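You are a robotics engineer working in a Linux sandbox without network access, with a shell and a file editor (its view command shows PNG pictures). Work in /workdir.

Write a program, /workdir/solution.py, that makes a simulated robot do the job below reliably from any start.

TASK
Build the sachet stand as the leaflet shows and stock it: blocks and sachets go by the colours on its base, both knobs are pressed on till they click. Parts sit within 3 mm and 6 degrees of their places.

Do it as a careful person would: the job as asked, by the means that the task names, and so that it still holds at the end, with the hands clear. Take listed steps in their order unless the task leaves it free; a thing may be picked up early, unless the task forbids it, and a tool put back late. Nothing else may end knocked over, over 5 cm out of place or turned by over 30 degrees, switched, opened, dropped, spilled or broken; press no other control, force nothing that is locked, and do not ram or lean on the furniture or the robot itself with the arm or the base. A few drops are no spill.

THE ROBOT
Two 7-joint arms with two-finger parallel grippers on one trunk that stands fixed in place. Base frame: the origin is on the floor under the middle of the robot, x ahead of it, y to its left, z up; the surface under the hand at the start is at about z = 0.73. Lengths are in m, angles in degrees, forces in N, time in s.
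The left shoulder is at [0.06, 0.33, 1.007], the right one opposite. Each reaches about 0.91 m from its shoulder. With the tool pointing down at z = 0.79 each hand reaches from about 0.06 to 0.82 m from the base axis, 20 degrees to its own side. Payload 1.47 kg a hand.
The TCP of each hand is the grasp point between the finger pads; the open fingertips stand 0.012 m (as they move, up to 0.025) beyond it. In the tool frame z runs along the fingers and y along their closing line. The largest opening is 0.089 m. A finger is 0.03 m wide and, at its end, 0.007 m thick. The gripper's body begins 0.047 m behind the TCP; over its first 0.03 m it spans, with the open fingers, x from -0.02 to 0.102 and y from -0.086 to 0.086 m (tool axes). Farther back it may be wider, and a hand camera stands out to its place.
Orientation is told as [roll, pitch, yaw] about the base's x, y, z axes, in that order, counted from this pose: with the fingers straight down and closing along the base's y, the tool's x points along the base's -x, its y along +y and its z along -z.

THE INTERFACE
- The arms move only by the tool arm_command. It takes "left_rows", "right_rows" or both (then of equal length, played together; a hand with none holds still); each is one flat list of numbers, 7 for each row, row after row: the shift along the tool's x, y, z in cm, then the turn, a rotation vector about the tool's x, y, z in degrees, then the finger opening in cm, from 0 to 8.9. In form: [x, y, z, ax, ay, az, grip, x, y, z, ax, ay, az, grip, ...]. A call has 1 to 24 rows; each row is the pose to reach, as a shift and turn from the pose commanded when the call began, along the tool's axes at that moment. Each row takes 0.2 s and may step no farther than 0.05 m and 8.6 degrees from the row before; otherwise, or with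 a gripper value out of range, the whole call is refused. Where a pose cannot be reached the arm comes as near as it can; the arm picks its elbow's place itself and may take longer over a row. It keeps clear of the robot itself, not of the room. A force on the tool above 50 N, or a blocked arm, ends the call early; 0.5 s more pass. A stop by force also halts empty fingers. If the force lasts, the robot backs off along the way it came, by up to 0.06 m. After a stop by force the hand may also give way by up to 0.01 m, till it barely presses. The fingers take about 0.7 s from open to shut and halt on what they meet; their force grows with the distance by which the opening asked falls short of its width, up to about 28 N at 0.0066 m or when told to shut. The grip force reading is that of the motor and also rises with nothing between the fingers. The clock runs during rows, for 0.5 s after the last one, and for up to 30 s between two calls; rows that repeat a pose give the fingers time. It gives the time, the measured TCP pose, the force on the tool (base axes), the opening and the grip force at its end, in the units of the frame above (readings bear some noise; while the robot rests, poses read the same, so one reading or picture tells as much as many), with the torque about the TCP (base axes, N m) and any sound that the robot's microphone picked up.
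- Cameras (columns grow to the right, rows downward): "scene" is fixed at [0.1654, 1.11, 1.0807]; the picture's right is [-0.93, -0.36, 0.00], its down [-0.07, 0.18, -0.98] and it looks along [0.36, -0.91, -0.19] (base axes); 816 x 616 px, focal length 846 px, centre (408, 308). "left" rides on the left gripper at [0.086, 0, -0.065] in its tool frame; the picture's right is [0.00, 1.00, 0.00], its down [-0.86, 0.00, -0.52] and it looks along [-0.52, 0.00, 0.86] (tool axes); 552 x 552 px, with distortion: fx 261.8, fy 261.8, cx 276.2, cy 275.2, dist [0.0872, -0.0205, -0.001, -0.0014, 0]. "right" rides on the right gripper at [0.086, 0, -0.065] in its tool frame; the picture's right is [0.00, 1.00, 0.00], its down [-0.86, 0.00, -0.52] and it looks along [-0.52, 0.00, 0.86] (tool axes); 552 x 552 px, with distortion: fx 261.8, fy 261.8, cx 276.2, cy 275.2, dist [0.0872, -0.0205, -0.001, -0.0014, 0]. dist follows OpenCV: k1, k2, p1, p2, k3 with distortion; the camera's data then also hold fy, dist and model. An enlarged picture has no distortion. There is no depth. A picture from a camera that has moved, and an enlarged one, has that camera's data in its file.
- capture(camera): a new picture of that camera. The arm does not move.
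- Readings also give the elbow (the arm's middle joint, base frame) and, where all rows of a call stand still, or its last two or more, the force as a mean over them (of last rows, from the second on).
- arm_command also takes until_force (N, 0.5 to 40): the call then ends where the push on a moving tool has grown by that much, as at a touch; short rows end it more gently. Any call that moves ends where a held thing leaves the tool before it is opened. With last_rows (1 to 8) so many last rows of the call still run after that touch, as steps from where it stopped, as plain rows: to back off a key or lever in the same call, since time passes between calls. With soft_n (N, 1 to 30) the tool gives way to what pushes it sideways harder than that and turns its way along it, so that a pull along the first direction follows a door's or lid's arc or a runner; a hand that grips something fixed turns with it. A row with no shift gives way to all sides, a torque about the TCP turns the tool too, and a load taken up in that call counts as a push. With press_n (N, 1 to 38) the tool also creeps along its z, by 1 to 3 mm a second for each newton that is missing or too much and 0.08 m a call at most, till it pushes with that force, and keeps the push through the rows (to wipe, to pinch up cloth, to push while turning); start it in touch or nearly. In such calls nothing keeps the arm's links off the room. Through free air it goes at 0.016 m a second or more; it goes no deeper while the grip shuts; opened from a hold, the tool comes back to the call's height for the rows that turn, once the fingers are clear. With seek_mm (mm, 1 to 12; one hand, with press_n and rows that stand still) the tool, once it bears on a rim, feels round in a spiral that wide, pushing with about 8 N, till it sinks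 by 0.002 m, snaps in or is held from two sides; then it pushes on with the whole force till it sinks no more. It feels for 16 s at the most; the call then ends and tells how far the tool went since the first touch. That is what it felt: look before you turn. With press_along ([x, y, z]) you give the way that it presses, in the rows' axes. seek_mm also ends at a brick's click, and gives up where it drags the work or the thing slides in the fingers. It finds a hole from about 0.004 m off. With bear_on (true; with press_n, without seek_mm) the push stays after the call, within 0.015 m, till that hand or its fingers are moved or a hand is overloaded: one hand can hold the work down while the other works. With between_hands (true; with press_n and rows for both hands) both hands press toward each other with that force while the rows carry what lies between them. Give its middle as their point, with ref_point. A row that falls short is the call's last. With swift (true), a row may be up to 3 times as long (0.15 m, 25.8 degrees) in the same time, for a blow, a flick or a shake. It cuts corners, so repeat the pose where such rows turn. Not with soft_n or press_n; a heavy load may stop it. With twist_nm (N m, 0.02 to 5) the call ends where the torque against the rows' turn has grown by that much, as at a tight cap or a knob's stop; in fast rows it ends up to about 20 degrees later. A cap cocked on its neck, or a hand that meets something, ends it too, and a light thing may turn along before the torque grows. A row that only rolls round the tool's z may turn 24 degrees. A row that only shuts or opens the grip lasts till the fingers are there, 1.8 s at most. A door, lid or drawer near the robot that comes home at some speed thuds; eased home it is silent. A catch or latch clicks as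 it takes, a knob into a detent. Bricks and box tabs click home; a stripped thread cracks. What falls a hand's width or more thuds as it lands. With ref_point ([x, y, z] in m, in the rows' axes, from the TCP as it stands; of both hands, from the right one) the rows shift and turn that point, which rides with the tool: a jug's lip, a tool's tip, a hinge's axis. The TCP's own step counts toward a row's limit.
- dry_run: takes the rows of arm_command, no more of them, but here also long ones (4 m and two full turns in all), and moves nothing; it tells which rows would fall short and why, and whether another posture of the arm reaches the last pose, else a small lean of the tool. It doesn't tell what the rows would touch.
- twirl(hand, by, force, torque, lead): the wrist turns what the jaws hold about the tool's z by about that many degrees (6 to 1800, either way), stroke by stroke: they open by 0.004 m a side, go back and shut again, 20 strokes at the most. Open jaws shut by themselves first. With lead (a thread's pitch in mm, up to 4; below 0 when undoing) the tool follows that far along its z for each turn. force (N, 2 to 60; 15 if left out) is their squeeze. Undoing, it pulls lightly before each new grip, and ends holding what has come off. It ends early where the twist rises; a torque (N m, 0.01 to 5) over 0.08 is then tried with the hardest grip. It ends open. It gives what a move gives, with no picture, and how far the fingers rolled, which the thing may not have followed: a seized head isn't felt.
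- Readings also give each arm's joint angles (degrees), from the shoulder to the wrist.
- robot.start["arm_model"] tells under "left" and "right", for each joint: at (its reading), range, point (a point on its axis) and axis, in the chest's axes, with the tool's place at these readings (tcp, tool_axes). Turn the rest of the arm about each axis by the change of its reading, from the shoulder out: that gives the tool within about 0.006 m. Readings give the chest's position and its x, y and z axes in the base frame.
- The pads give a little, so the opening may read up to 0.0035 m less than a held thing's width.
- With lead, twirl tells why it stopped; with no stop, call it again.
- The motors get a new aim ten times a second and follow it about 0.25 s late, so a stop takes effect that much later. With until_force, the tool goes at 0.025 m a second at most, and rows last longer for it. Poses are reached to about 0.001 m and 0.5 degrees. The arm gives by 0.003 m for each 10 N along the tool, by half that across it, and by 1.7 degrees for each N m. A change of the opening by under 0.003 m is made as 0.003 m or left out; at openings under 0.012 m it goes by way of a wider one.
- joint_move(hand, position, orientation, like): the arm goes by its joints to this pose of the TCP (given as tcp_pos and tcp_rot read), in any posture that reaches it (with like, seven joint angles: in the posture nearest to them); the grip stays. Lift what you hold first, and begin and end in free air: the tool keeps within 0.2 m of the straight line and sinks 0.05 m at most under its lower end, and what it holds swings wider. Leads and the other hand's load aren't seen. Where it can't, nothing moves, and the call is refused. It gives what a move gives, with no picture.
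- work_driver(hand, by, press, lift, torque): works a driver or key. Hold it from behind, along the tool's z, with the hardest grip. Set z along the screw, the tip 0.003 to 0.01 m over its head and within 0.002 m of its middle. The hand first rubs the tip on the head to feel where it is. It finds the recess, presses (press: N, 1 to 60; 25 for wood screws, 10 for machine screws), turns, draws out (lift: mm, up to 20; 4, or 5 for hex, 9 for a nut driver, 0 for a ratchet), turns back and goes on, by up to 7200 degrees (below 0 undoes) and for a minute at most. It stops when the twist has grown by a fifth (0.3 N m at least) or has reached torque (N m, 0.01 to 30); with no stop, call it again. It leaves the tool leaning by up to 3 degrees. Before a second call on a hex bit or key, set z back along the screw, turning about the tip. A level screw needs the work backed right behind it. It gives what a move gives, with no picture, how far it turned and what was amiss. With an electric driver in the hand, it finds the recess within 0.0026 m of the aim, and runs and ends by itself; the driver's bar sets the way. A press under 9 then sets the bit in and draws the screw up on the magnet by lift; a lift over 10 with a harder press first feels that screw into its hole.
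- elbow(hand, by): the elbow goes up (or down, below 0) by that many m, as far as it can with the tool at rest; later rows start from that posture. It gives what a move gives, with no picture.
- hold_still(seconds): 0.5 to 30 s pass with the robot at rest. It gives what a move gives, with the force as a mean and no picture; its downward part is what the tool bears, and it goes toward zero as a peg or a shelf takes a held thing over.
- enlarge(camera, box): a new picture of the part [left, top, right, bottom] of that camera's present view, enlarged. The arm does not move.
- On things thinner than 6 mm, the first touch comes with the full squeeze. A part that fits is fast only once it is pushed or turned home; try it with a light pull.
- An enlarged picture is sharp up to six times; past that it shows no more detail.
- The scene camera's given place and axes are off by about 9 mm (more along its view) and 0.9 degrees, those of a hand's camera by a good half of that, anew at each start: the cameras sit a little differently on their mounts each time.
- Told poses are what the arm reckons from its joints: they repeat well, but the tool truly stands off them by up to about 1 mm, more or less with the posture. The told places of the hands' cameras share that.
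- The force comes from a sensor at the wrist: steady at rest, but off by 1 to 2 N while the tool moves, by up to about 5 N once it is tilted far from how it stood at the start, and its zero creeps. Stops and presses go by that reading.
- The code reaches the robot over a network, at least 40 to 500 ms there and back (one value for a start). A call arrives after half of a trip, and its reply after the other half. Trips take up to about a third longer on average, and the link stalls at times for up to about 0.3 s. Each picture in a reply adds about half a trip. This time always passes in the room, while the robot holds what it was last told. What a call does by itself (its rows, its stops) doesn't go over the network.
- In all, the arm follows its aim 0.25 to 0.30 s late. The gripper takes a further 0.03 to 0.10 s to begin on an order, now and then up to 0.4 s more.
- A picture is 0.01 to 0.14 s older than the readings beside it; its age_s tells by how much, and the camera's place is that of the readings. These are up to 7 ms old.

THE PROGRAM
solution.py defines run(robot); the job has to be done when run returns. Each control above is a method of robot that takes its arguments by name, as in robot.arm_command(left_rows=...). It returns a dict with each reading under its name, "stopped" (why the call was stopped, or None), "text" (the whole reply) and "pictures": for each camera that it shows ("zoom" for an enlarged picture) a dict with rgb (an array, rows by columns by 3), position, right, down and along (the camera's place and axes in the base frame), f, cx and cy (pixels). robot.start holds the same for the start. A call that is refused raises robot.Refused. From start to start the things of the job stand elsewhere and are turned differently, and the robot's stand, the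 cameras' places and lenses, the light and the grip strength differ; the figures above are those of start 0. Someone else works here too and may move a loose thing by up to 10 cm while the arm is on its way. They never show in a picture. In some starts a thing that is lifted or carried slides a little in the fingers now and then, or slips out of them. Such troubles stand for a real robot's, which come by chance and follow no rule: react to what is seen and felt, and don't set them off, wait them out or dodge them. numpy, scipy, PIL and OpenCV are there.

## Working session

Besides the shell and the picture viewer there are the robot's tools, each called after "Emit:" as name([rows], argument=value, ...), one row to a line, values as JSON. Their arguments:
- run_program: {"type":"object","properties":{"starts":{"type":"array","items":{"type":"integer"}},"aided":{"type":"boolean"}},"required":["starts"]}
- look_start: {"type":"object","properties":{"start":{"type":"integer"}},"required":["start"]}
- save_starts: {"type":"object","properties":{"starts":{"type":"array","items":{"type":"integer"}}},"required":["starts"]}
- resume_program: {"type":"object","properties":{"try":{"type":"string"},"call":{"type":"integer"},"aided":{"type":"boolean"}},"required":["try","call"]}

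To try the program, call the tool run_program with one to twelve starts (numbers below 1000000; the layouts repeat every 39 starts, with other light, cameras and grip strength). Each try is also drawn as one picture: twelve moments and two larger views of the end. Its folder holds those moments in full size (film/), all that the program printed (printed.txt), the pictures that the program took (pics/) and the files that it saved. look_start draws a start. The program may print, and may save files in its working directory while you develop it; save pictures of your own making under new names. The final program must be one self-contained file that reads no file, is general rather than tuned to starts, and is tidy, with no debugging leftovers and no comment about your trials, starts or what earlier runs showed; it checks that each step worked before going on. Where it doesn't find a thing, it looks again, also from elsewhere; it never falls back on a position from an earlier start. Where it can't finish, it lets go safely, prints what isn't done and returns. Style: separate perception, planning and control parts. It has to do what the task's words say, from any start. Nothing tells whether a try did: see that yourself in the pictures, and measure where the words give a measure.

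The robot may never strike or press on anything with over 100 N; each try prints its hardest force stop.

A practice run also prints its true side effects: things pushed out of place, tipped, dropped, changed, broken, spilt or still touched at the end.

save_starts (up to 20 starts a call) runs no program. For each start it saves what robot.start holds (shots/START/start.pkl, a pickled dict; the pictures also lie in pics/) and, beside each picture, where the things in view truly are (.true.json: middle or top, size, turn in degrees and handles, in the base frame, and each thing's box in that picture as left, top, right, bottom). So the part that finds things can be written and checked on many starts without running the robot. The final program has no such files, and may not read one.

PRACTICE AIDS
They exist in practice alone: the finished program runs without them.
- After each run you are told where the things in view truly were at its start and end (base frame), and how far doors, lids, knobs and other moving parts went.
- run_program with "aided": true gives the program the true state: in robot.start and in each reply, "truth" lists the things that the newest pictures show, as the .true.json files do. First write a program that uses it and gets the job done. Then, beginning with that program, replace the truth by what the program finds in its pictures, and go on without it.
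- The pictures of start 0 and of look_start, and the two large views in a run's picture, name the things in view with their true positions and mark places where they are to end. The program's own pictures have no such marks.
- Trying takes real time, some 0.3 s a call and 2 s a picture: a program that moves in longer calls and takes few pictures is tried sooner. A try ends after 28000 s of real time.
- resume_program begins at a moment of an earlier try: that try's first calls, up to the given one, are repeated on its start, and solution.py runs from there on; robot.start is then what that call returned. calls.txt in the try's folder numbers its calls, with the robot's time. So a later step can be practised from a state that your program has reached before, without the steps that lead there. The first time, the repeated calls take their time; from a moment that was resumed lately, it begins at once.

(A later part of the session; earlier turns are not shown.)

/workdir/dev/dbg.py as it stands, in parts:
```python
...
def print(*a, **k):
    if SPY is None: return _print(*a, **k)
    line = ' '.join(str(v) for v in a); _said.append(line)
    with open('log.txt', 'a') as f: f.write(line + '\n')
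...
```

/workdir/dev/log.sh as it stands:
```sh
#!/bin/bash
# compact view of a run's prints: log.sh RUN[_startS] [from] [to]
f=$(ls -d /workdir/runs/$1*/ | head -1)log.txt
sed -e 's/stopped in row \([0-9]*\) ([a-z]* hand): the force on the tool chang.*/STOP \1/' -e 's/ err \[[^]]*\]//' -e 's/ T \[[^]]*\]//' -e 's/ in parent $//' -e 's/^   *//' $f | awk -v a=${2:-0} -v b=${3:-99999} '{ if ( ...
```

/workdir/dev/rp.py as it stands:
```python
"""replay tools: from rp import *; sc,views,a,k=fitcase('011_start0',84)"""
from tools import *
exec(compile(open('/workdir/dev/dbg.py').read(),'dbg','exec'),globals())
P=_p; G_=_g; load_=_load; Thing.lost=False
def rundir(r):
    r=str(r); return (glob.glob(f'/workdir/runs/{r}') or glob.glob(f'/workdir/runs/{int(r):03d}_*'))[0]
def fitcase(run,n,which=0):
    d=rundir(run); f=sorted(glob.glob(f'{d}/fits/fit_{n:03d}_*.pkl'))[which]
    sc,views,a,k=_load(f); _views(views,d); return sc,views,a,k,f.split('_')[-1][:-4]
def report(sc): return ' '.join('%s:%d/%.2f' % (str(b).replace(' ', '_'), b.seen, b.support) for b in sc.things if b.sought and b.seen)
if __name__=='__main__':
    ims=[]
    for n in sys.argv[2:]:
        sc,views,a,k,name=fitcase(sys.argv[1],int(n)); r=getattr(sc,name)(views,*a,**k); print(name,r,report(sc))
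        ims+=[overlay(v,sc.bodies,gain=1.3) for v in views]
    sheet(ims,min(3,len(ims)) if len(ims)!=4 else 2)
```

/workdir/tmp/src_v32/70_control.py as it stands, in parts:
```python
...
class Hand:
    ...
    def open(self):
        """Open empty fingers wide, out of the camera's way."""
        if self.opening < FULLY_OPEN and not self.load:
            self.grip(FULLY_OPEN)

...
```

```bash
cd /workdir; cat src/50_kinematics*; dev/log.sh 032_start50 304 550 | grep -vE "^fit_.*(measure|locate)|^low" | cut -c1-170 | awk '!/STOP/ || NR%3==0'
```

```text
# ----------------------------------------------------------------------------
# Planning, part 1: what an arm can reach.
# ----------------------------------------------------------------------------

TOOL_DOWN = np.diag([-1.0, 1.0, -1.0, 1.0])
STRAIGHT_ELBOW = 22.0


def tool_pose(xyz, yaw=0.0, pitch=0.0, roll=0.0):
    return pose(xyz, yaw, pitch, roll) @ TOOL_DOWN


class Arm:
    """The kinematic model of one arm."""

    def __init__(self, model, chest):
        self.zero = np.array(model["at"], float)
        self.low, self.high = np.array(model["range"], float).T
        self.points = apply(chest, 1000 * np.array(model["point"]))
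        self.axes = unit(np.array(model["axis"]) @ chest[:3, :3].T)
        self.tool = shift(*apply(chest, 1000 * np.array(model["tcp"])))
        self.tool[:3, :3] = Rotation.from_matrix(chest[:3, :3] @ np.array(model["tool_axes"]).T).as_matrix()
        self.shoulder, self.wrist = self.points[0], apply(inv(self.tool), self.points[5])
        self.length = np.linalg.norm(np.diff(self.points[[0, 3, 5]], axis=0), axis=1).sum()

    def forward(self, joints):
        """The tool's pose and its Jacobian (mm and degrees for each degree)."""
        turns = Rotation.from_rotvec(self.axes * (joints - self.zero)[:, None], degrees=True).as_matrix()
        R, t = np.eye(3), np.zeros(3)
        points, axes = np.zeros((7, 3)), np.zeros((7, 3))
        for k, (turn, point, axis) in enumerate(zip(turns, self.points, self.axes)):
            points[k], axes[k] = R @ point + t, R @ axis
            R = R @ turn
            t = points[k] - R @ point
        T = shift(*(R @ self.tool[:3, 3] + t))
        T[:3, :3] = R @ self.tool[:3, :3]
        return T, np.vstack([np.radians(np.cross(axes, T[:3, 3] - points)).T, axes.T])

    def step_to(self, joints, goal, rounds=12):
        """The joints for goal that lie nearest to the given ones, or None."""
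        joints = np.array(joints, float)
        for _ in range(rounds):
            T, J = self.forward(joints)
            turn = np.degrees(cv2.Rodrigues(goal[:3, :3] @ T[:3, :3].T)[0].ravel())
            miss = np.r_[goal[:3, 3] - T[:3, 3], turn]
            if np.abs(miss).max() < 0.2:
                return joints
            step = J.T @ np.linalg.solve(J @ J.T + 1e-3 * np.eye(6), miss)
            joints += step * min(1.0, 25 / np.abs(step).max())
        return None

    def slack(self, joints):
        """Degrees left to the nearest end of a joint; a straight elbow counts as one."""
        return min((joints - self.low).min(), (self.high - joints).min(), joints[3] - STRAIGHT_ELBOW)

    def spare_reach(self, goals):
        """Millimetres by which the wrist could go farther from the shoulder, for one tool pose or many."""
        shoulder = np.einsum("...ji,...j->...i", goals[..., :3, :3], self.shoulder - goals[..., :3, 3])
        aside = np.hypot(shoulder[..., 0], shoulder[..., 1]) - np.hypot(*self.wrist[:2])
        return self.length - np.hypot(aside, shoulder[..., 2] - self.wrist[2])

    def forearm(self, goal):
        """Points along the wrist and the forearm with the tool at goal."""
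        shoulder = apply(inv(goal), self.shoulder)
        wrist = apply(goal, np.r_[np.hypot(*self.wrist[:2]) * unit(shoulder[:2]), self.wrist[2]])
        return wrist + np.arange(0, 200, 40)[:, None] * unit(self.shoulder - wrist)

    def pulled_in(self, goal, spare):
        """The goal, moved level toward the shoulder until the arm has that much reach to spare."""
        inward = unit((self.shoulder - goal[:3, 3]) * [1, 1, 0])
        for _ in range(4):
            goal = shift(*(inward * max(0.0, spare - self.spare_reach(goal)))) @ goal
        return goal

    def posture(self, goal, swing=0.0):
        """Joints for goal with the elbow up, or swung aside by about that angle; None if out of reach."""
        if self.spare_reach(goal) < 3:
            return None
        way = goal[:3, 3] - 200 * goal[:3, 2] - self.shoulder
        azimuth = np.degrees(np.arctan2(way[1], way[0])) * self.axes[0, 2]
        joints = np.array([azimuth - swing, 15.0, 1.3 * swing, 95.0, 0.0, 75.0, 0.0])
        T, J = self.forward(joints)
        joints[6] = np.sign(J[3:, 6] @ T[:3, 2]) * untwist(inv(T) @ goal)[5]
        T = self.forward(joints)[0]
        for s in (0.34, 0.67, 1.0):
            joints = self.step_to(joints, blend(T, goal, s))
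            if joints is None:
                return None
        joints[6] = wrap(joints[6])
        return joints

    def easy_posture(self, goal, slack=10.0):
        """Joints for goal that keep at least that far from their ends, or None."""
        for swing in (0, -25, 25, -50, 50):
            joints = self.posture(goal, swing)
            if joints is not None and self.slack(joints) >= slack:
                return joints
        return None

    def follow(self, joints, path):
        """The joints at the end of a path of poses and the least slack on the way."""
        T, least = self.forward(joints)[0], self.slack(joints)
        for goal in path:
            length, angle = gap(T, goal)
            count = int(max(length / 60, angle / 25)) + 1
            for k in range(count):
                joints = self.step_to(joints, blend(T, goal, (k + 1) / count))
                if joints is None:
                    return None, -np.inf
                least = min(least, self.slack(joints))
                if least < 0:
                    return None, least
            T = goal
        return joints, least
fit_304_inspect 2.2s base:592/0.82 end_board:346/0.89 end_board:774/0.89 red_block:160/0.94 green_block:407/0.87 blue_block:64/0.81 True
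at (635.1 210.8 736.3 | -0.0 0.0 -4.5) in parent (104.9 -0.1 6.3 | 0.0 0.0 -90.2)
fitted: end board
== #304 587s side rail left tilt 0 w6 bite 9 at (-33 0 56) z(-0.00 0.00 -1.00) open 24 cost 4.8 sites 2 (11.3s)
at (595.1 361.3 734.4 | 0.3 -0.0 0.2) in parent (0.2 18.9 5.0 | 0.3 0.0 0.1)
at (594.4 361.1 734.3 | -0.1 -0.0 0.2) in parent (-0.0 18.8 5.0 | -0.0 0.0 0.0)
#309 599s l [562.1 360.9 791.8] F [-0.5, -0.2, -1.1] w 0.024  
#310 shut w 6.0 f 22.5 F [-0.4 -0.2 -1. ]
#311 603s l [561.9 361.  846.4] F [-0.2, -0.4, -1.5] w 0.006  
-- #311 603s insert left tilt 0 open/drop (13, 3) cost 2.1 (0.3s)
miss (-3.0 -0.2 78.2 | -2.4 0.4 -0.2) hold (-3.6 -0.3 -3.4 | -2.6 -0.6 -0.0) drift (0.8 -0.2 -0.2 | 0.1 0.1 -0.0) (-0.2 -0.2 -1.2 | -0.0 0.1 0.0) base (628.2 105.8 730.0 
#317 615s l [584.9  78.4 854. ] F [-0.7, -0.3, -1.8] w 0.006  
miss (0.8 0.4 54.0 | 0.1 -0.1 -0.2) hold (-3.4 -0.5 -2.9 | -2.3 -0.2 -0.2) drift (0.9 0.3 0.2 | 0.2 -0.0 0.1) (0.4 -0.2 -1.2 | 0.0 -0.0 -0.1) base (628.3 105.9 730.0 | -0
#325 622s l [584.5  78.3 849.5] F [-1.2, 0.0, -0.8] w 0.006 STOP 6 ( 
#328 627s l [585.1  78.4 847.9] F [-0.9, 0.0, 0.1] w 0.006 STOP 5 ( 
#331 632s l [585.   75.9 846.7] F [-0.7, -0.1, -1.6] w 0.006 STOP 3 ( 
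miss (-0.8 2.0 56.1 | 1.2 0.6 -0.4) hold (-4.9 -1.2 -3.9 | -0.5 -0.7 0.3) drift (0.7 -0.2 -0.8 | 0.1 -0.0 -0.0) (-0.4 -0.1 -1.3 | 0.0 0.1 0.1) base (629.1 105.3 730.0 | -
#343 645s l [587.8  79.7 851.4] F [-3.0, 0.0, 0.0] w 0.0064 STOP 5 ( 
#346 651s l [586.6  79.4 846.3] F [-1.9, -0.3, 0.7] w 0.006 STOP 6 ( 
#349 656s l [585.3  79.3 829. ] F [-1.1, 0.1, -1.9] w 0.006 STOP 11  
miss (1.8 1.6 52.8 | 0.7 0.4 -0.4) hold (-3.8 -0.5 -2.9 | 0.1 -1.0 -0.3) drift (1.1 -0.1 -0.1 | 0.2 0.0 0.1) (0.2 -0.2 -1.8 | -0.1 0.0 -0.1) base (630.5 105.2 730.0 | -0.
#358 664s l [586.9  76.3 850.7] F [-1.5, 0.0, -1.5] w 0.006 STOP 7 ( 
#361 670s l [587.3  76.8 823.4] F [-3.7, 0.3, -0.1] w 0.006 STOP 5 ( 
#364 674s l [588.2  76.6 822.8] F [-2.6, -1.1, -0.9] w 0.006 STOP 3 ( 
#367 678s l [587.7  77.7 822.9] F [-0.9, -0.2, -1.1] w 0.006 STOP 4 ( 
the side rail does not go in
-- #369 682s hand_over left gives w6 bite 9 at (-30 -0 53) z(0.02 -0.00 -1.00), taken w6 bite 24 at (133 0 38) z(-0.26 0.00 -0.97) at (455.5 46.9 986.7 | 19.2 -28.1 -89.2
fit_375_gauge 0.7s side_rail:575/0.93 True
hold (1.0 -1.1 8.2 | 0.2 4.0 0.0) drift (0.3 -1.0 0.2 | 0.2 -0.0 -0.2)
fit_378_gauge 0.7s side_rail:565/0.97 True
hold (2.0 -1.1 6.4 | 0.2 3.7 0.1) drift (0.3 -1.0 0.3 | 0.3 -0.0 -0.2)
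#379 701s r [ 427.6  -87.1 1034.5] F [0.1, 0.2, -0.6] w 0.0204  
#380 shut w 6.0 f 22.1 F [-0.2  0.2 -0.6]
-- #385 718s insert right tilt 15 open/drop (18, 0) cost 1.0 (0.0s)
miss (-6.8 -2.0 79.4 | 0.9 4.5 0.4) hold (-2.4 -0.6 6.5 | 0.6 -4.4 -0.6) drift (0.1 0.6 0.2 | -0.0 -0.0 -0.0) (-0.5 0.7 -0.7 | -0.1 -0.1 -0.0) base (630.7 104.2 730.0 | -
#390 724s r [582.  -28.2 844.5] F [-0.1, 0.4, -0.9] w 0.006  
miss (-0.2 0.9 54.5 | 0.0 -0.2 -0.1) hold (-2.6 -0.7 6.6 | 0.6 -4.4 -0.5) drift (0.1 0.6 0.1 | -0.0 0.0 -0.0) (-0.7 0.4 -0.6 | -0.1 -0.1 0.1) base (631.1 104.1 730.0 | -0
#397 733s r [581.5 -28.1 789.7] F [-0.3, 0.1, -0.6] w 0.006  
fit_403_inspect 0.8s base:560/0.82 end_board:394/0.90 end_board:568/0.84 side_rail:740/0.90 red_block:111/0.91 green_block:99/0.81 blue_block:55/0.80 True
at (589.0 106.4 745.6 | 0.3 -0.4 -93.2) in parent (0.2 42.5 15.6 | 0.1 0.7 179.8)
fitted: side rail
== #403 738s side rail left tilt 0 w6 bite 9 at (-33 0 56) z(-0.00 0.00 -1.00) open 24 cost 4.9 sites 2 (0.8s)
at (594.2 399.3 734.3 | 0.1 -0.0 0.2) in parent (-0.2 56.9 5.0 | 0.1 0.0 0.0)
at (594.2 399.1 734.3 | 0.0 -0.1 0.2) in parent (-0.2 56.9 5.0 | 0.1 0.0 0.0)
#410 754s l [561.7 398.8 791.1] F [-0.6, -0.4, -1.3] w 0.0236  
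#411 shut w 6.0 f 22.3 F [-0.8 -0.5 -1.1]
#412 758s l [562.2 398.5 845.4] F [-0.5, -0.3, -1.6] w 0.006  
-- #412 758s insert left tilt 0 open/drop (13, 3) cost 2.2 (0.1s)
the side rail slipped out of the fingers
-- #413 760s search side rail from [602.37 381.18 940.36] (0.0s)
fit_431_recover 7.4s  True
at (604.8 421.8 733.0 | 3.3 125.7 125.7)
== #431 778s side rail left tilt 15 w40 bite 2 at (75 28 20) z(0.26 -0.97 0.00) open 47 cost 18.1 sites 1 (0.6s)
at (605.6 421.9 732.9 | 3.3 125.7 125.7)
at (605.6 421.9 732.7 | 3.2 125.8 125.8)
#436 792s l [531.9 445.6 762.4] F [-0.3, -0.1, -1.5] w 0.0467  
#439 shut w 40.0 f 23.5 F [-0.3 -1.4  1.2]
#440 799s l [531.6 445.4 814.7] F [-0.7, -0.1, -2.0] w 0.04  
-- #440 799s hand_over left gives w40 bite 2 at (75 28 20) z(0.26 -0.97 0.00), taken w6 bite 14 at (0 0 -11) z(-0.00 0.00 1.00) at (462.5 -15.8 1048.2 | -15.4 128.8 57.0)
fit_445_gauge 0.5s side_rail:485/0.95 True
hold (-1.8 -0.9 0.9 | -0.9 -0.4 0.0) drift (-0.2 0.1 -0.2 | -0.0 -0.0 0.0)
fit_448_gauge 0.4s side_rail:462/0.94 True
hold (-1.8 -0.9 0.9 | -1.2 -0.4 0.1) drift (-0.4 0.7 -0.2 | -0.0 -0.0 0.0)
#449 814s r [ 456.9  -23.9 1050.2] F [-0.3, 0.4, -0.7] w 0.0196  
#450 shut w 6.0 f 22.2 F [-0.6  1.8 -0.9]
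-- #455 827s hand_over right gives w6 bite 14 at (0 0 -11) z(-0.00 0.00 1.00), taken w6 bite 9 at (-33 0 56) z(-0.00 0.00 -1.00) at (426.6 -23.6 1044.5 | -59.2 -76.0 -80.
REFUSED joint_move it found no way there; nothing moved
the right arm has no free way
-- #456 829s hand_over right gives w6 bite 14 at (0 0 -11) z(-0.00 0.00 1.00), taken w6 bite 9 at (-33 0 56) z(-0.00 0.00 -1.00) at (426.6 -23.6 1044.5 | -59.2 -76.0 -80.
REFUSED joint_move it found no way there; nothing moved
the right arm has no free way
-- #456 829s hand_over right gives w6 bite 14 at (0 0 -11) z(-0.00 0.00 1.00), taken w6 bite 9 at (-33 0 56) z(-0.00 0.00 -1.00) at (426.6 -23.6 1044.5 | -59.2 -76.0 -80.
REFUSED joint_move it found no way there; nothing moved
the right arm has no free way
-- #456 829s put_away right (0.0s)
#460 848s r [ 560.3 -289.7  781.6] F [0.2, 0.0, 0.0] w 0.006 STOP 19  
-- #462 851s search side rail from [ 560.81 -289.6   751.18] (0.0s)
fit_480_recover 7.1s  True
at (563.0 -289.4 770.0 | 8.7 179.8 0.0)
== #480 873s side rail right tilt 0 w6 bite 14 at (0 0 -11) z(-0.00 0.00 1.00) open 24 cost 0.9 sites 1 (12.8s)
at (562.2 -289.1 770.0 | 8.7 179.8 0.0)
at (562.1 -288.7 770.0 | -8.5 -179.8 -0.0)
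#485 899s r [ 561.8 -289.7  779.9] F [0.3, 0.4, -1.1] w 0.0236  
#486 shut w 6.0 f 22.3 F [ 0.3  0.4 -1.1]
#487 903s r [ 562.2 -289.1  834.5] F [0.0, 0.3, -1.6] w 0.006  
-- #487 903s hand_over right gives w6 bite 14 at (0 0 -11) z(-0.00 0.00 1.00), taken w6 bite 9 at (-33 0 56) z(-0.00 0.00 -1.00) at (426.6 -23.6 1044.5 | -59.2 -76.0 -80.
fit_492_gauge 1.9s side_rail:495/0.74 True
hold (-1.9 2.2 7.8 | 0.7 -5.9 0.2) drift (0.5 0.6 0.7 | 0.1 0.0 -0.2)
fit_495_gauge 1.8s side_rail:405/0.86 True
hold (21.7 4.7 0.2 | 0.9 10.8 0.8) drift (0.5 -1.1 0.4 | 0.1 -0.0 -0.3)
#496 924s l [436.6  29.9 985. ] F [-0.7, -0.3, -1.7] w 0.0204  
#497 shut w 6.0 f 22.7 F [ 1.6 -0.5 -1.6]
-- #501 934s insert left tilt 0 open/drop (13, 3) cost 2.2 (0.1s)
miss (-4.1 0.3 75.4 | 0.2 10.4 -0.4) hold (-2.6 -0.6 -4.8 | -0.2 10.4 -0.2) drift (0.7 1.1 -0.7 | -0.0 0.1 -0.1) (0.1 0.5 -2.0 | -0.1 0.2 0.1) base (630.9 104.8 730.0 | -
the side rail has turned in the fingers
-- #505 940s hand_over left gives w6 bite 9 at (-38 1 50) z(0.18 -0.00 -0.98), taken w6 bite 14 at (0 0 -11) z(-0.00 0.00 1.00) at (438.1 -22.6 1016.5 | -85.3 53.9 40.6) 
fit_511_gauge 2.1s side_rail:607/0.85 True
hold (-18.9 -1.1 0.2 | -0.0 11.7 0.1) drift (-0.6 -1.4 -0.6 | -0.1 -0.0 0.0)
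fit_514_gauge 0.5s side_rail:632/0.86 True
hold (-23.8 -1.1 0.5 | -0.1 11.2 0.2) drift (-0.4 -1.6 -0.7 | -0.1 -0.0 -0.0)
#515 968s r [ 449.5  -38.5 1000. ] F [0.0, 0.4, -0.8] w 0.0196  
#516 shut w 6.0 f 22.1 F [-0.4  0.4 -0.9]
-- #521 980s hand_over right gives w6 bite 14 at (0 0 -11) z(-0.00 0.00 1.00), taken w6 bite 9 at (-33 0 56) z(-0.00 0.00 -1.00) at (426.6 -23.6 1044.5 | -59.2 -76.0 -80.
fit_527_gauge 2.2s side_rail:605/0.83 True
hold (-0.1 -0.8 3.9 | -0.2 2.0 -0.1) drift (0.3 -2.2 -0.2 | -0.2 0.0 0.3)
fit_530_gauge 0.5s side_rail:451/0.97 True
hold (-0.8 -0.3 -2.3 | 0.6 0.5 -0.1) drift (0.3 -2.1 0.0 | -0.2 0.0 0.4)
#531 1000s l [ 431.3   33.1 1017.8] F [-0.7, -0.6, -1.3] w 0.0196  
#532 shut w 6.0 f 22.4 F [ 0.4 -0.7 -1.3]
-- #537 1014s insert left tilt 0 open/drop (13, 3) cost 2.2 (0.1s)
miss (-2.8 0.4 77.2 | 0.0 -1.2 0.4) hold (2.0 -0.7 -0.7 | -0.1 -1.5 -0.3) drift (0.7 1.2 -1.3 | 0.0 0.0 -0.1) (0.2 0.6 -1.9 | -0.1 0.2 0.1) base (630.9 104.8 730.0 | -0.0
#542 1023s l [673.9 131.8 855.2] F [-0.2, -0.1, -1.1] w 0.006  
miss (-0.8 -0.5 53.8 | 0.2 0.0 -0.2) hold (2.0 -0.8 -0.9 | -0.1 -1.6 -0.2) drift (0.7 1.2 -0.9 | 0.0 0.1 -0.1) (0.2 0.6 -1.8 | -0.1 0.2 0.0) base (630.8 104.6 730.0 | -0.
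#549 1031s l [674.4 131.7 805.8] F [0.1, -0.4, -1.2] w 0.006  
#550 1032s l [674.2 131.8 804.6] F [0.1, -0.3, -1.4] w 0.006  
```

```bash
cd /workdir; ./py dev/rp.py 032_start50 316 323 | cut -c1-200; python3 -c "
from PIL import Image
i=Image.open('tmp/m.png'); print(i.size)"
```

```text
measure True base:692/0.73 end_board:411/0.85 end_board:272/0.89 side_rail:792/0.90 red_block:344/0.85 green_block:353/0.85 blue_block:152/0.78
measure True base:903/0.75 end_board:565/0.85 end_board:222/0.88 side_rail:961/0.93 red_block:439/0.79 green_block:466/0.92 blue_block:131/0.89
(1656, 1656)
```

View /workdir/tmp/m.png

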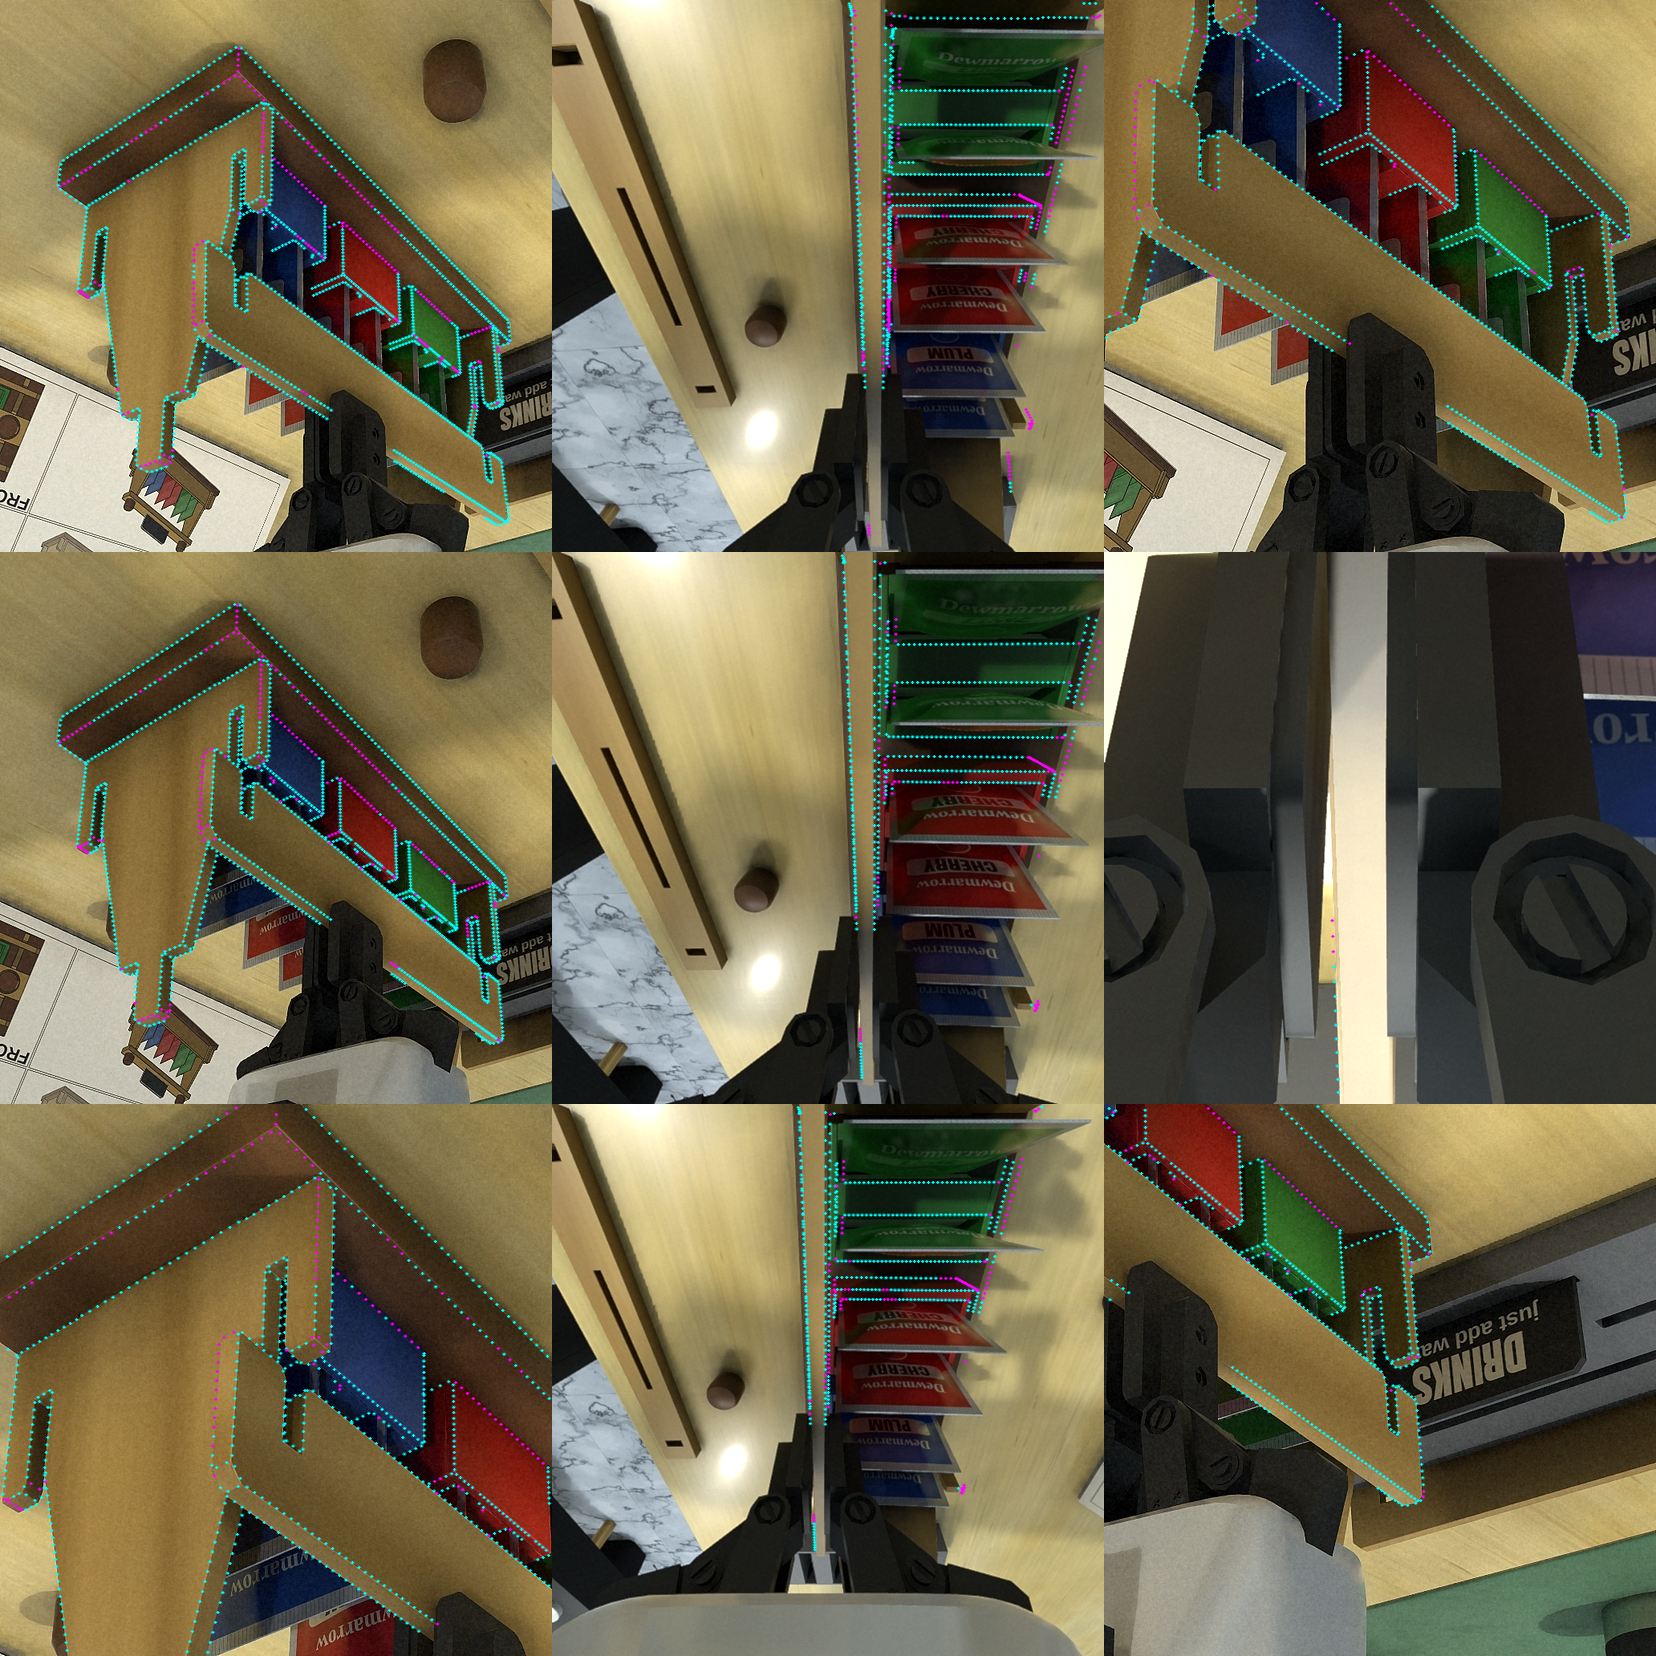

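```bash
cd /workdir; wc -l src/*; cat dev/mk.sh; ls; ls tries 2>/dev/null | tail -5
```

```text
    12 src/00_head.py
   202 src/10_geometry.py
   157 src/20_kit.py
   273 src/30_edges.py
   148 src/40_finding.py
   185 src/42_search.py
   253 src/45_scene.py
   114 src/50_kinematics.py
   116 src/55_planning.py
   280 src/56_grasps.py
   110 src/58_leaflet.py
   189 src/70_control.py
   142 src/80_crew.py
   169 src/85_handling.py
   164 src/90_task.py
  2514 total
#!/bin/bash
# mk.sh [extra files]: assemble solution.py
cd /workdir
python3 - "$@" <<'P'
import glob,sys
fs=sorted(glob.glob('src/*.py'))+sys.argv[1:]
open('solution.py','w').write('\n\n\n'.join(open(f).read().strip('\n') for f in fs)+'\n')
P
dev
pics
py
runs
shots
show.py
show2.py
solution.py
src
start0
tmp
```

```bash
cd /workdir; cat src/85_handling*
```

```text
# ----------------------------------------------------------------------------
# Control, part 3: taking, passing, fitting and pressing a part.
# ----------------------------------------------------------------------------

class Fitter(Crew):
    def close_on(self, hand, grasp, T, feel=False):
        """Reach for the part at T and shut the fingers.  Tells whether they hold it; if not they have backed off.

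        With feel, the fingertips first feel for what the part lies on, and then rise by what they grow in shutting.
        """
        opening, goal = hand.opening, T @ grasp.T
        if not hand.move(T @ grasp.backed_off(grasp.bite + 8), goal, step=5, until_force=7) or gap(hand.T, goal)[0] < 2:
            if feel:
                growth = fingertip(grasp.width) - fingertip(opening)
                hand.move(goal @ shift(z=growth + 3), step=0.8, until_force=3)
                hand.move(hand.aim @ shift(z=-max(growth - 1, 0)))
            hand.grip(grasp.shut)
            if hand.holds and -4.5 < hand.width - grasp.width < 3:
                return True
            hand.grip(opening)
        hand.move(T @ grasp.backed_off(grasp.bite + 14), step=10)
        return False

    def pick(self, thing, plan):
        hand, grasp, site = plan.hand, plan.grasp, plan.sites[0]
        self.stand_by(hand.partner)
        hand.opening = site.fingers(grasp)[1]
        tipped = inv(taken_at(thing)) @ site.T
        self.travel(hand, hand.arm.pulled_in(site.T @ grasp.backed_off(grasp.bite + 55), 8))
        for back in (grasp.bite + 14, 0):
            around = apply(thing.world, box(*np.c_[thing.shape.low - 12, thing.shape.high + 12].ravel()))
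            if not self.scene.locate(self.look(hand, around), thing, 8 if back and not thing.parent else 3):
                thing.chain[-1].lost = not seen(thing.chain[-1])
                raise Lost(thing, "is not where it was")
            if back:
                hand.go(taken_at(thing) @ tipped @ grasp.backed_off(back), step=20, rest=1)
        if not self.close_on(hand, grasp, taken_at(thing) @ tipped, grasp.bite < 6):
            raise Lost(thing, "was not between the fingers")
        hand.take(thing, grasp)
        if hand.move(raised(hand.aim, site.rise), step=5, until_force=15):
            self.withdraw(hand, site.fingers(grasp)[1])
            raise Lost(thing, "is caught")

    def withdraw(self, hand, opening, by=12):
        """Open the fingers and draw them off the part."""
        bite, thing = hand.taken.bite, hand.let_go()
        hand.grip(opening)
        hand.move(hand.aim @ shift(z=-bite - by), step=10, rest=1)
        return thing

    def hand_over(self, giver, taken, T):
        """Pass the load to the other hand, with the part at T."""
        taker, thing = giver.partner, giver.load
        self.stand_by(taker)
        self.travel(giver, giver.arm.pulled_in(shift(y=200 * outward(giver.arm)) @ giver.pose_for(T), 20))
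        taker.opening = taken.opened(14)
        self.travel(taker, T @ taken.backed_off(taken.bite + 50))
        self.travel(giver, giver.pose_for(T))
        for back in (taken.bite + 14, 0):
            views = self.look(taker, thing.corners) + self.look(giver, thing.corners, giver.drift)
            if not self.scene.gauge(views, thing):
                raise Trouble(f"the {thing} has turned in the fingers")
            if elbow_room(giver.grasp, taken) < 0.5:
                raise Trouble(f"the {thing} has slid in the fingers")
            if back:
                taker.go(thing.world @ taken.backed_off(back), step=20, rest=1)
        if not self.close_on(taker, taken, thing.world):
            raise Trouble(f"the {taker.side} hand did not get hold of the {thing}")
        self.withdraw(giver, giver.taken.opened(14), 50)
        taker.take(thing, taken)
        self.stand_by(giver)

    def set_down(self, plan):
        """Stand the held part on the table."""
        hand, site = plan.hand, plan.sites[0]
        self.stand_by(hand.partner)
        self.travel(hand, hand.pose_for(raised(site.T, HOVER)))
        hand.move(hand.pose_for(raised(site.T, 8)), step=4, until_force=4)
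        hand.move(hand.pose_for(raised(site.T, -4)), step=1, until_force=4)
        self.withdraw(hand, site.fingers(plan.grasp)[1]).attach(None, site.T)

    def put_away(self, hand):
        """Lower the held part onto a free place, however it hangs, and let go."""
        thing, room = hand.load, Room(self.scene.without(hand.load))
        corners = apply(inv(hand.T), thing.corners)
        self.stand_by(hand.partner)
        places = self.scene.free_places(thing, 45, (480, 120 * outward(hand.arm)), 14)
        for margin, place, turn in itertools.product((45, 15), places, range(0, 360, 45)):
            down = tool_pose((0, 0, 0), heading(hand.T @ TOOL_DOWN) + turn)
            low, high = apply(down, corners).min(0), apply(down, corners).max(0)
            down = place @ shift(*-(low + high)[:2] / 2, 10 - low[2]) @ down
            if (self.scene.over_bare_table(apply(down, corners)) and room.free(hand.pieces, [down], margin)
                    and hand.arm.easy_posture(down) is not None and self.way(hand, raised(down, 40))):
                self.travel(hand, raised(down, 40))
                break
        hand.move(raised(hand.aim, TABLE + 5 - hand.aim[2, 3]), step=3, until_force=4)
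        self.withdraw(hand, FULLY_OPEN, 40).lost = True

    def measure(self, hand, step, close):
        """Look at the held part and its seat with both cameras.  Returns the seat, turned like the part."""
        thing, base = hand.load, self.scene.base
        seat = step.seat(base)
        whole = np.vstack([thing.corners, apply(seat, step.contacts)])
        spots = [apply(seat, point + box(-22, 22, -22, 22, -12, 25)) for point in step.contacts]
        spots = [np.vstack(spots)] if step.span < 50 else spots
        shows = self.scene.measure(self.look_twice(hand, whole, *(spots if close else ())), thing)
        hand.check_load()
        if not seen(base, 0.35):
            raise Lost(base, "is not where it was")
        if not shows:
            raise Trouble(f"the {thing} has turned in the fingers")
        seat = step.seat(base)
        return seat @ step.nearest_turn(seat, thing.world)

    def lower(self, hand, seat, top, bottom):
        """Bring the held part down on its seat till it bears.  Returns how high above the seat it is then."""
        heights, kind = [top], hand.load.kind
        while heights[-1] > bottom:
            heights.append(max(bottom, heights[-1] - (3.5 if bottom + 10 < heights[-1] < kind.entry - 3 else 1.0)))
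        hand.move(*(hand.pose_for(raised(seat, h)) for h in heights), until_force=4 if kind is SACHET else 5)
        return (inv(seat) @ hand.load.world)[2, 3]

    def insert(self, step, plan):
        """Bring the held part over its seat and into it, and let go."""
        hand, kind, site = plan.hand, step.kind, plan.sites[0]
        _, opening, drop = site.fingers(plan.grasp)
        self.stand_by(hand.partner)
        self.travel(hand, hover(hand, site))
        seat = self.measure(hand, step, False)
        if gap(plan.grasp.T, hand.grasp.T)[1] > 7:
            raise Trouble(f"the {hand.load} has turned in the fingers")
        hand.move(*(hand.pose_for(raised(seat, kind.entry + h)) for h in (12, 4.5)), step=5, rest=1, until_force=6)
        for offsets in step.trials():
            seat, height = self.measure(hand, step, True), kind.entry + 3.5
            for offset in offsets:
                height = self.lower(hand, seat @ shift(*offset), height - 0.5, drop or -3.5)
                if height < (7 if kind is KNOB else drop + 2):
                    return self.release(hand, step, opening)
            hand.go(*(hand.pose_for(raised(seat, kind.entry + h)) for h in (7, 4.5)), step=8, rest=1)
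        hand.go(hand.pose_for(raised(seat, kind.entry + HOVER)), step=8)
        raise Trouble(f"the {hand.load} does not go in")

    def release(self, hand, step, opening):
        """Let go of the part on its seat, and see that it sits there."""
        base, thing = self.scene.base, self.withdraw(hand, opening)
        seat = step.seat(base)
        step.releases += 1
        thing.attach(base, seat @ step.nearest_turn(seat, thing.world))
        shows = self.scene.inspect(self.look_twice(hand, thing.corners), hand.drift, thing)
        thing.attach(None)
        if not (shows and step.seated(base, thing)):
            raise Lost(thing, "does not sit right")

    def press_home(self, hand, knob):
        """Press a knob down with the shut fingertips.  Tells whether it clicked."""
        clicks = hand.clicks
        hand.grip(0)
        tips = apply(hand.drift.world, rectangle(0, 0, 14, 6, fingertip(0)))
        tip = tips[tips[:, 2] < tips[:, 2].min() + 1.5].mean(0)
        touch = shift(*(apply(knob.world, knob.shape.high[2] * UP) - tip)) @ hand.T
        hand.go(raised(touch, 12), raised(touch, 4), step=10)
        hand.move(raised(touch, -8), step=1, until_force=4)
        for force in (22, 30, 38):
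            if hand.clicks == clicks:
                hand.press(force)
        hand.opening = 40.0
        hand.go(raised(touch, 8), raised(touch, 25), step=5, rest=1)
        self.scene.inspect(self.look_twice(hand, knob.corners), hand.drift, knob)
        return hand.clicks > clicks
```

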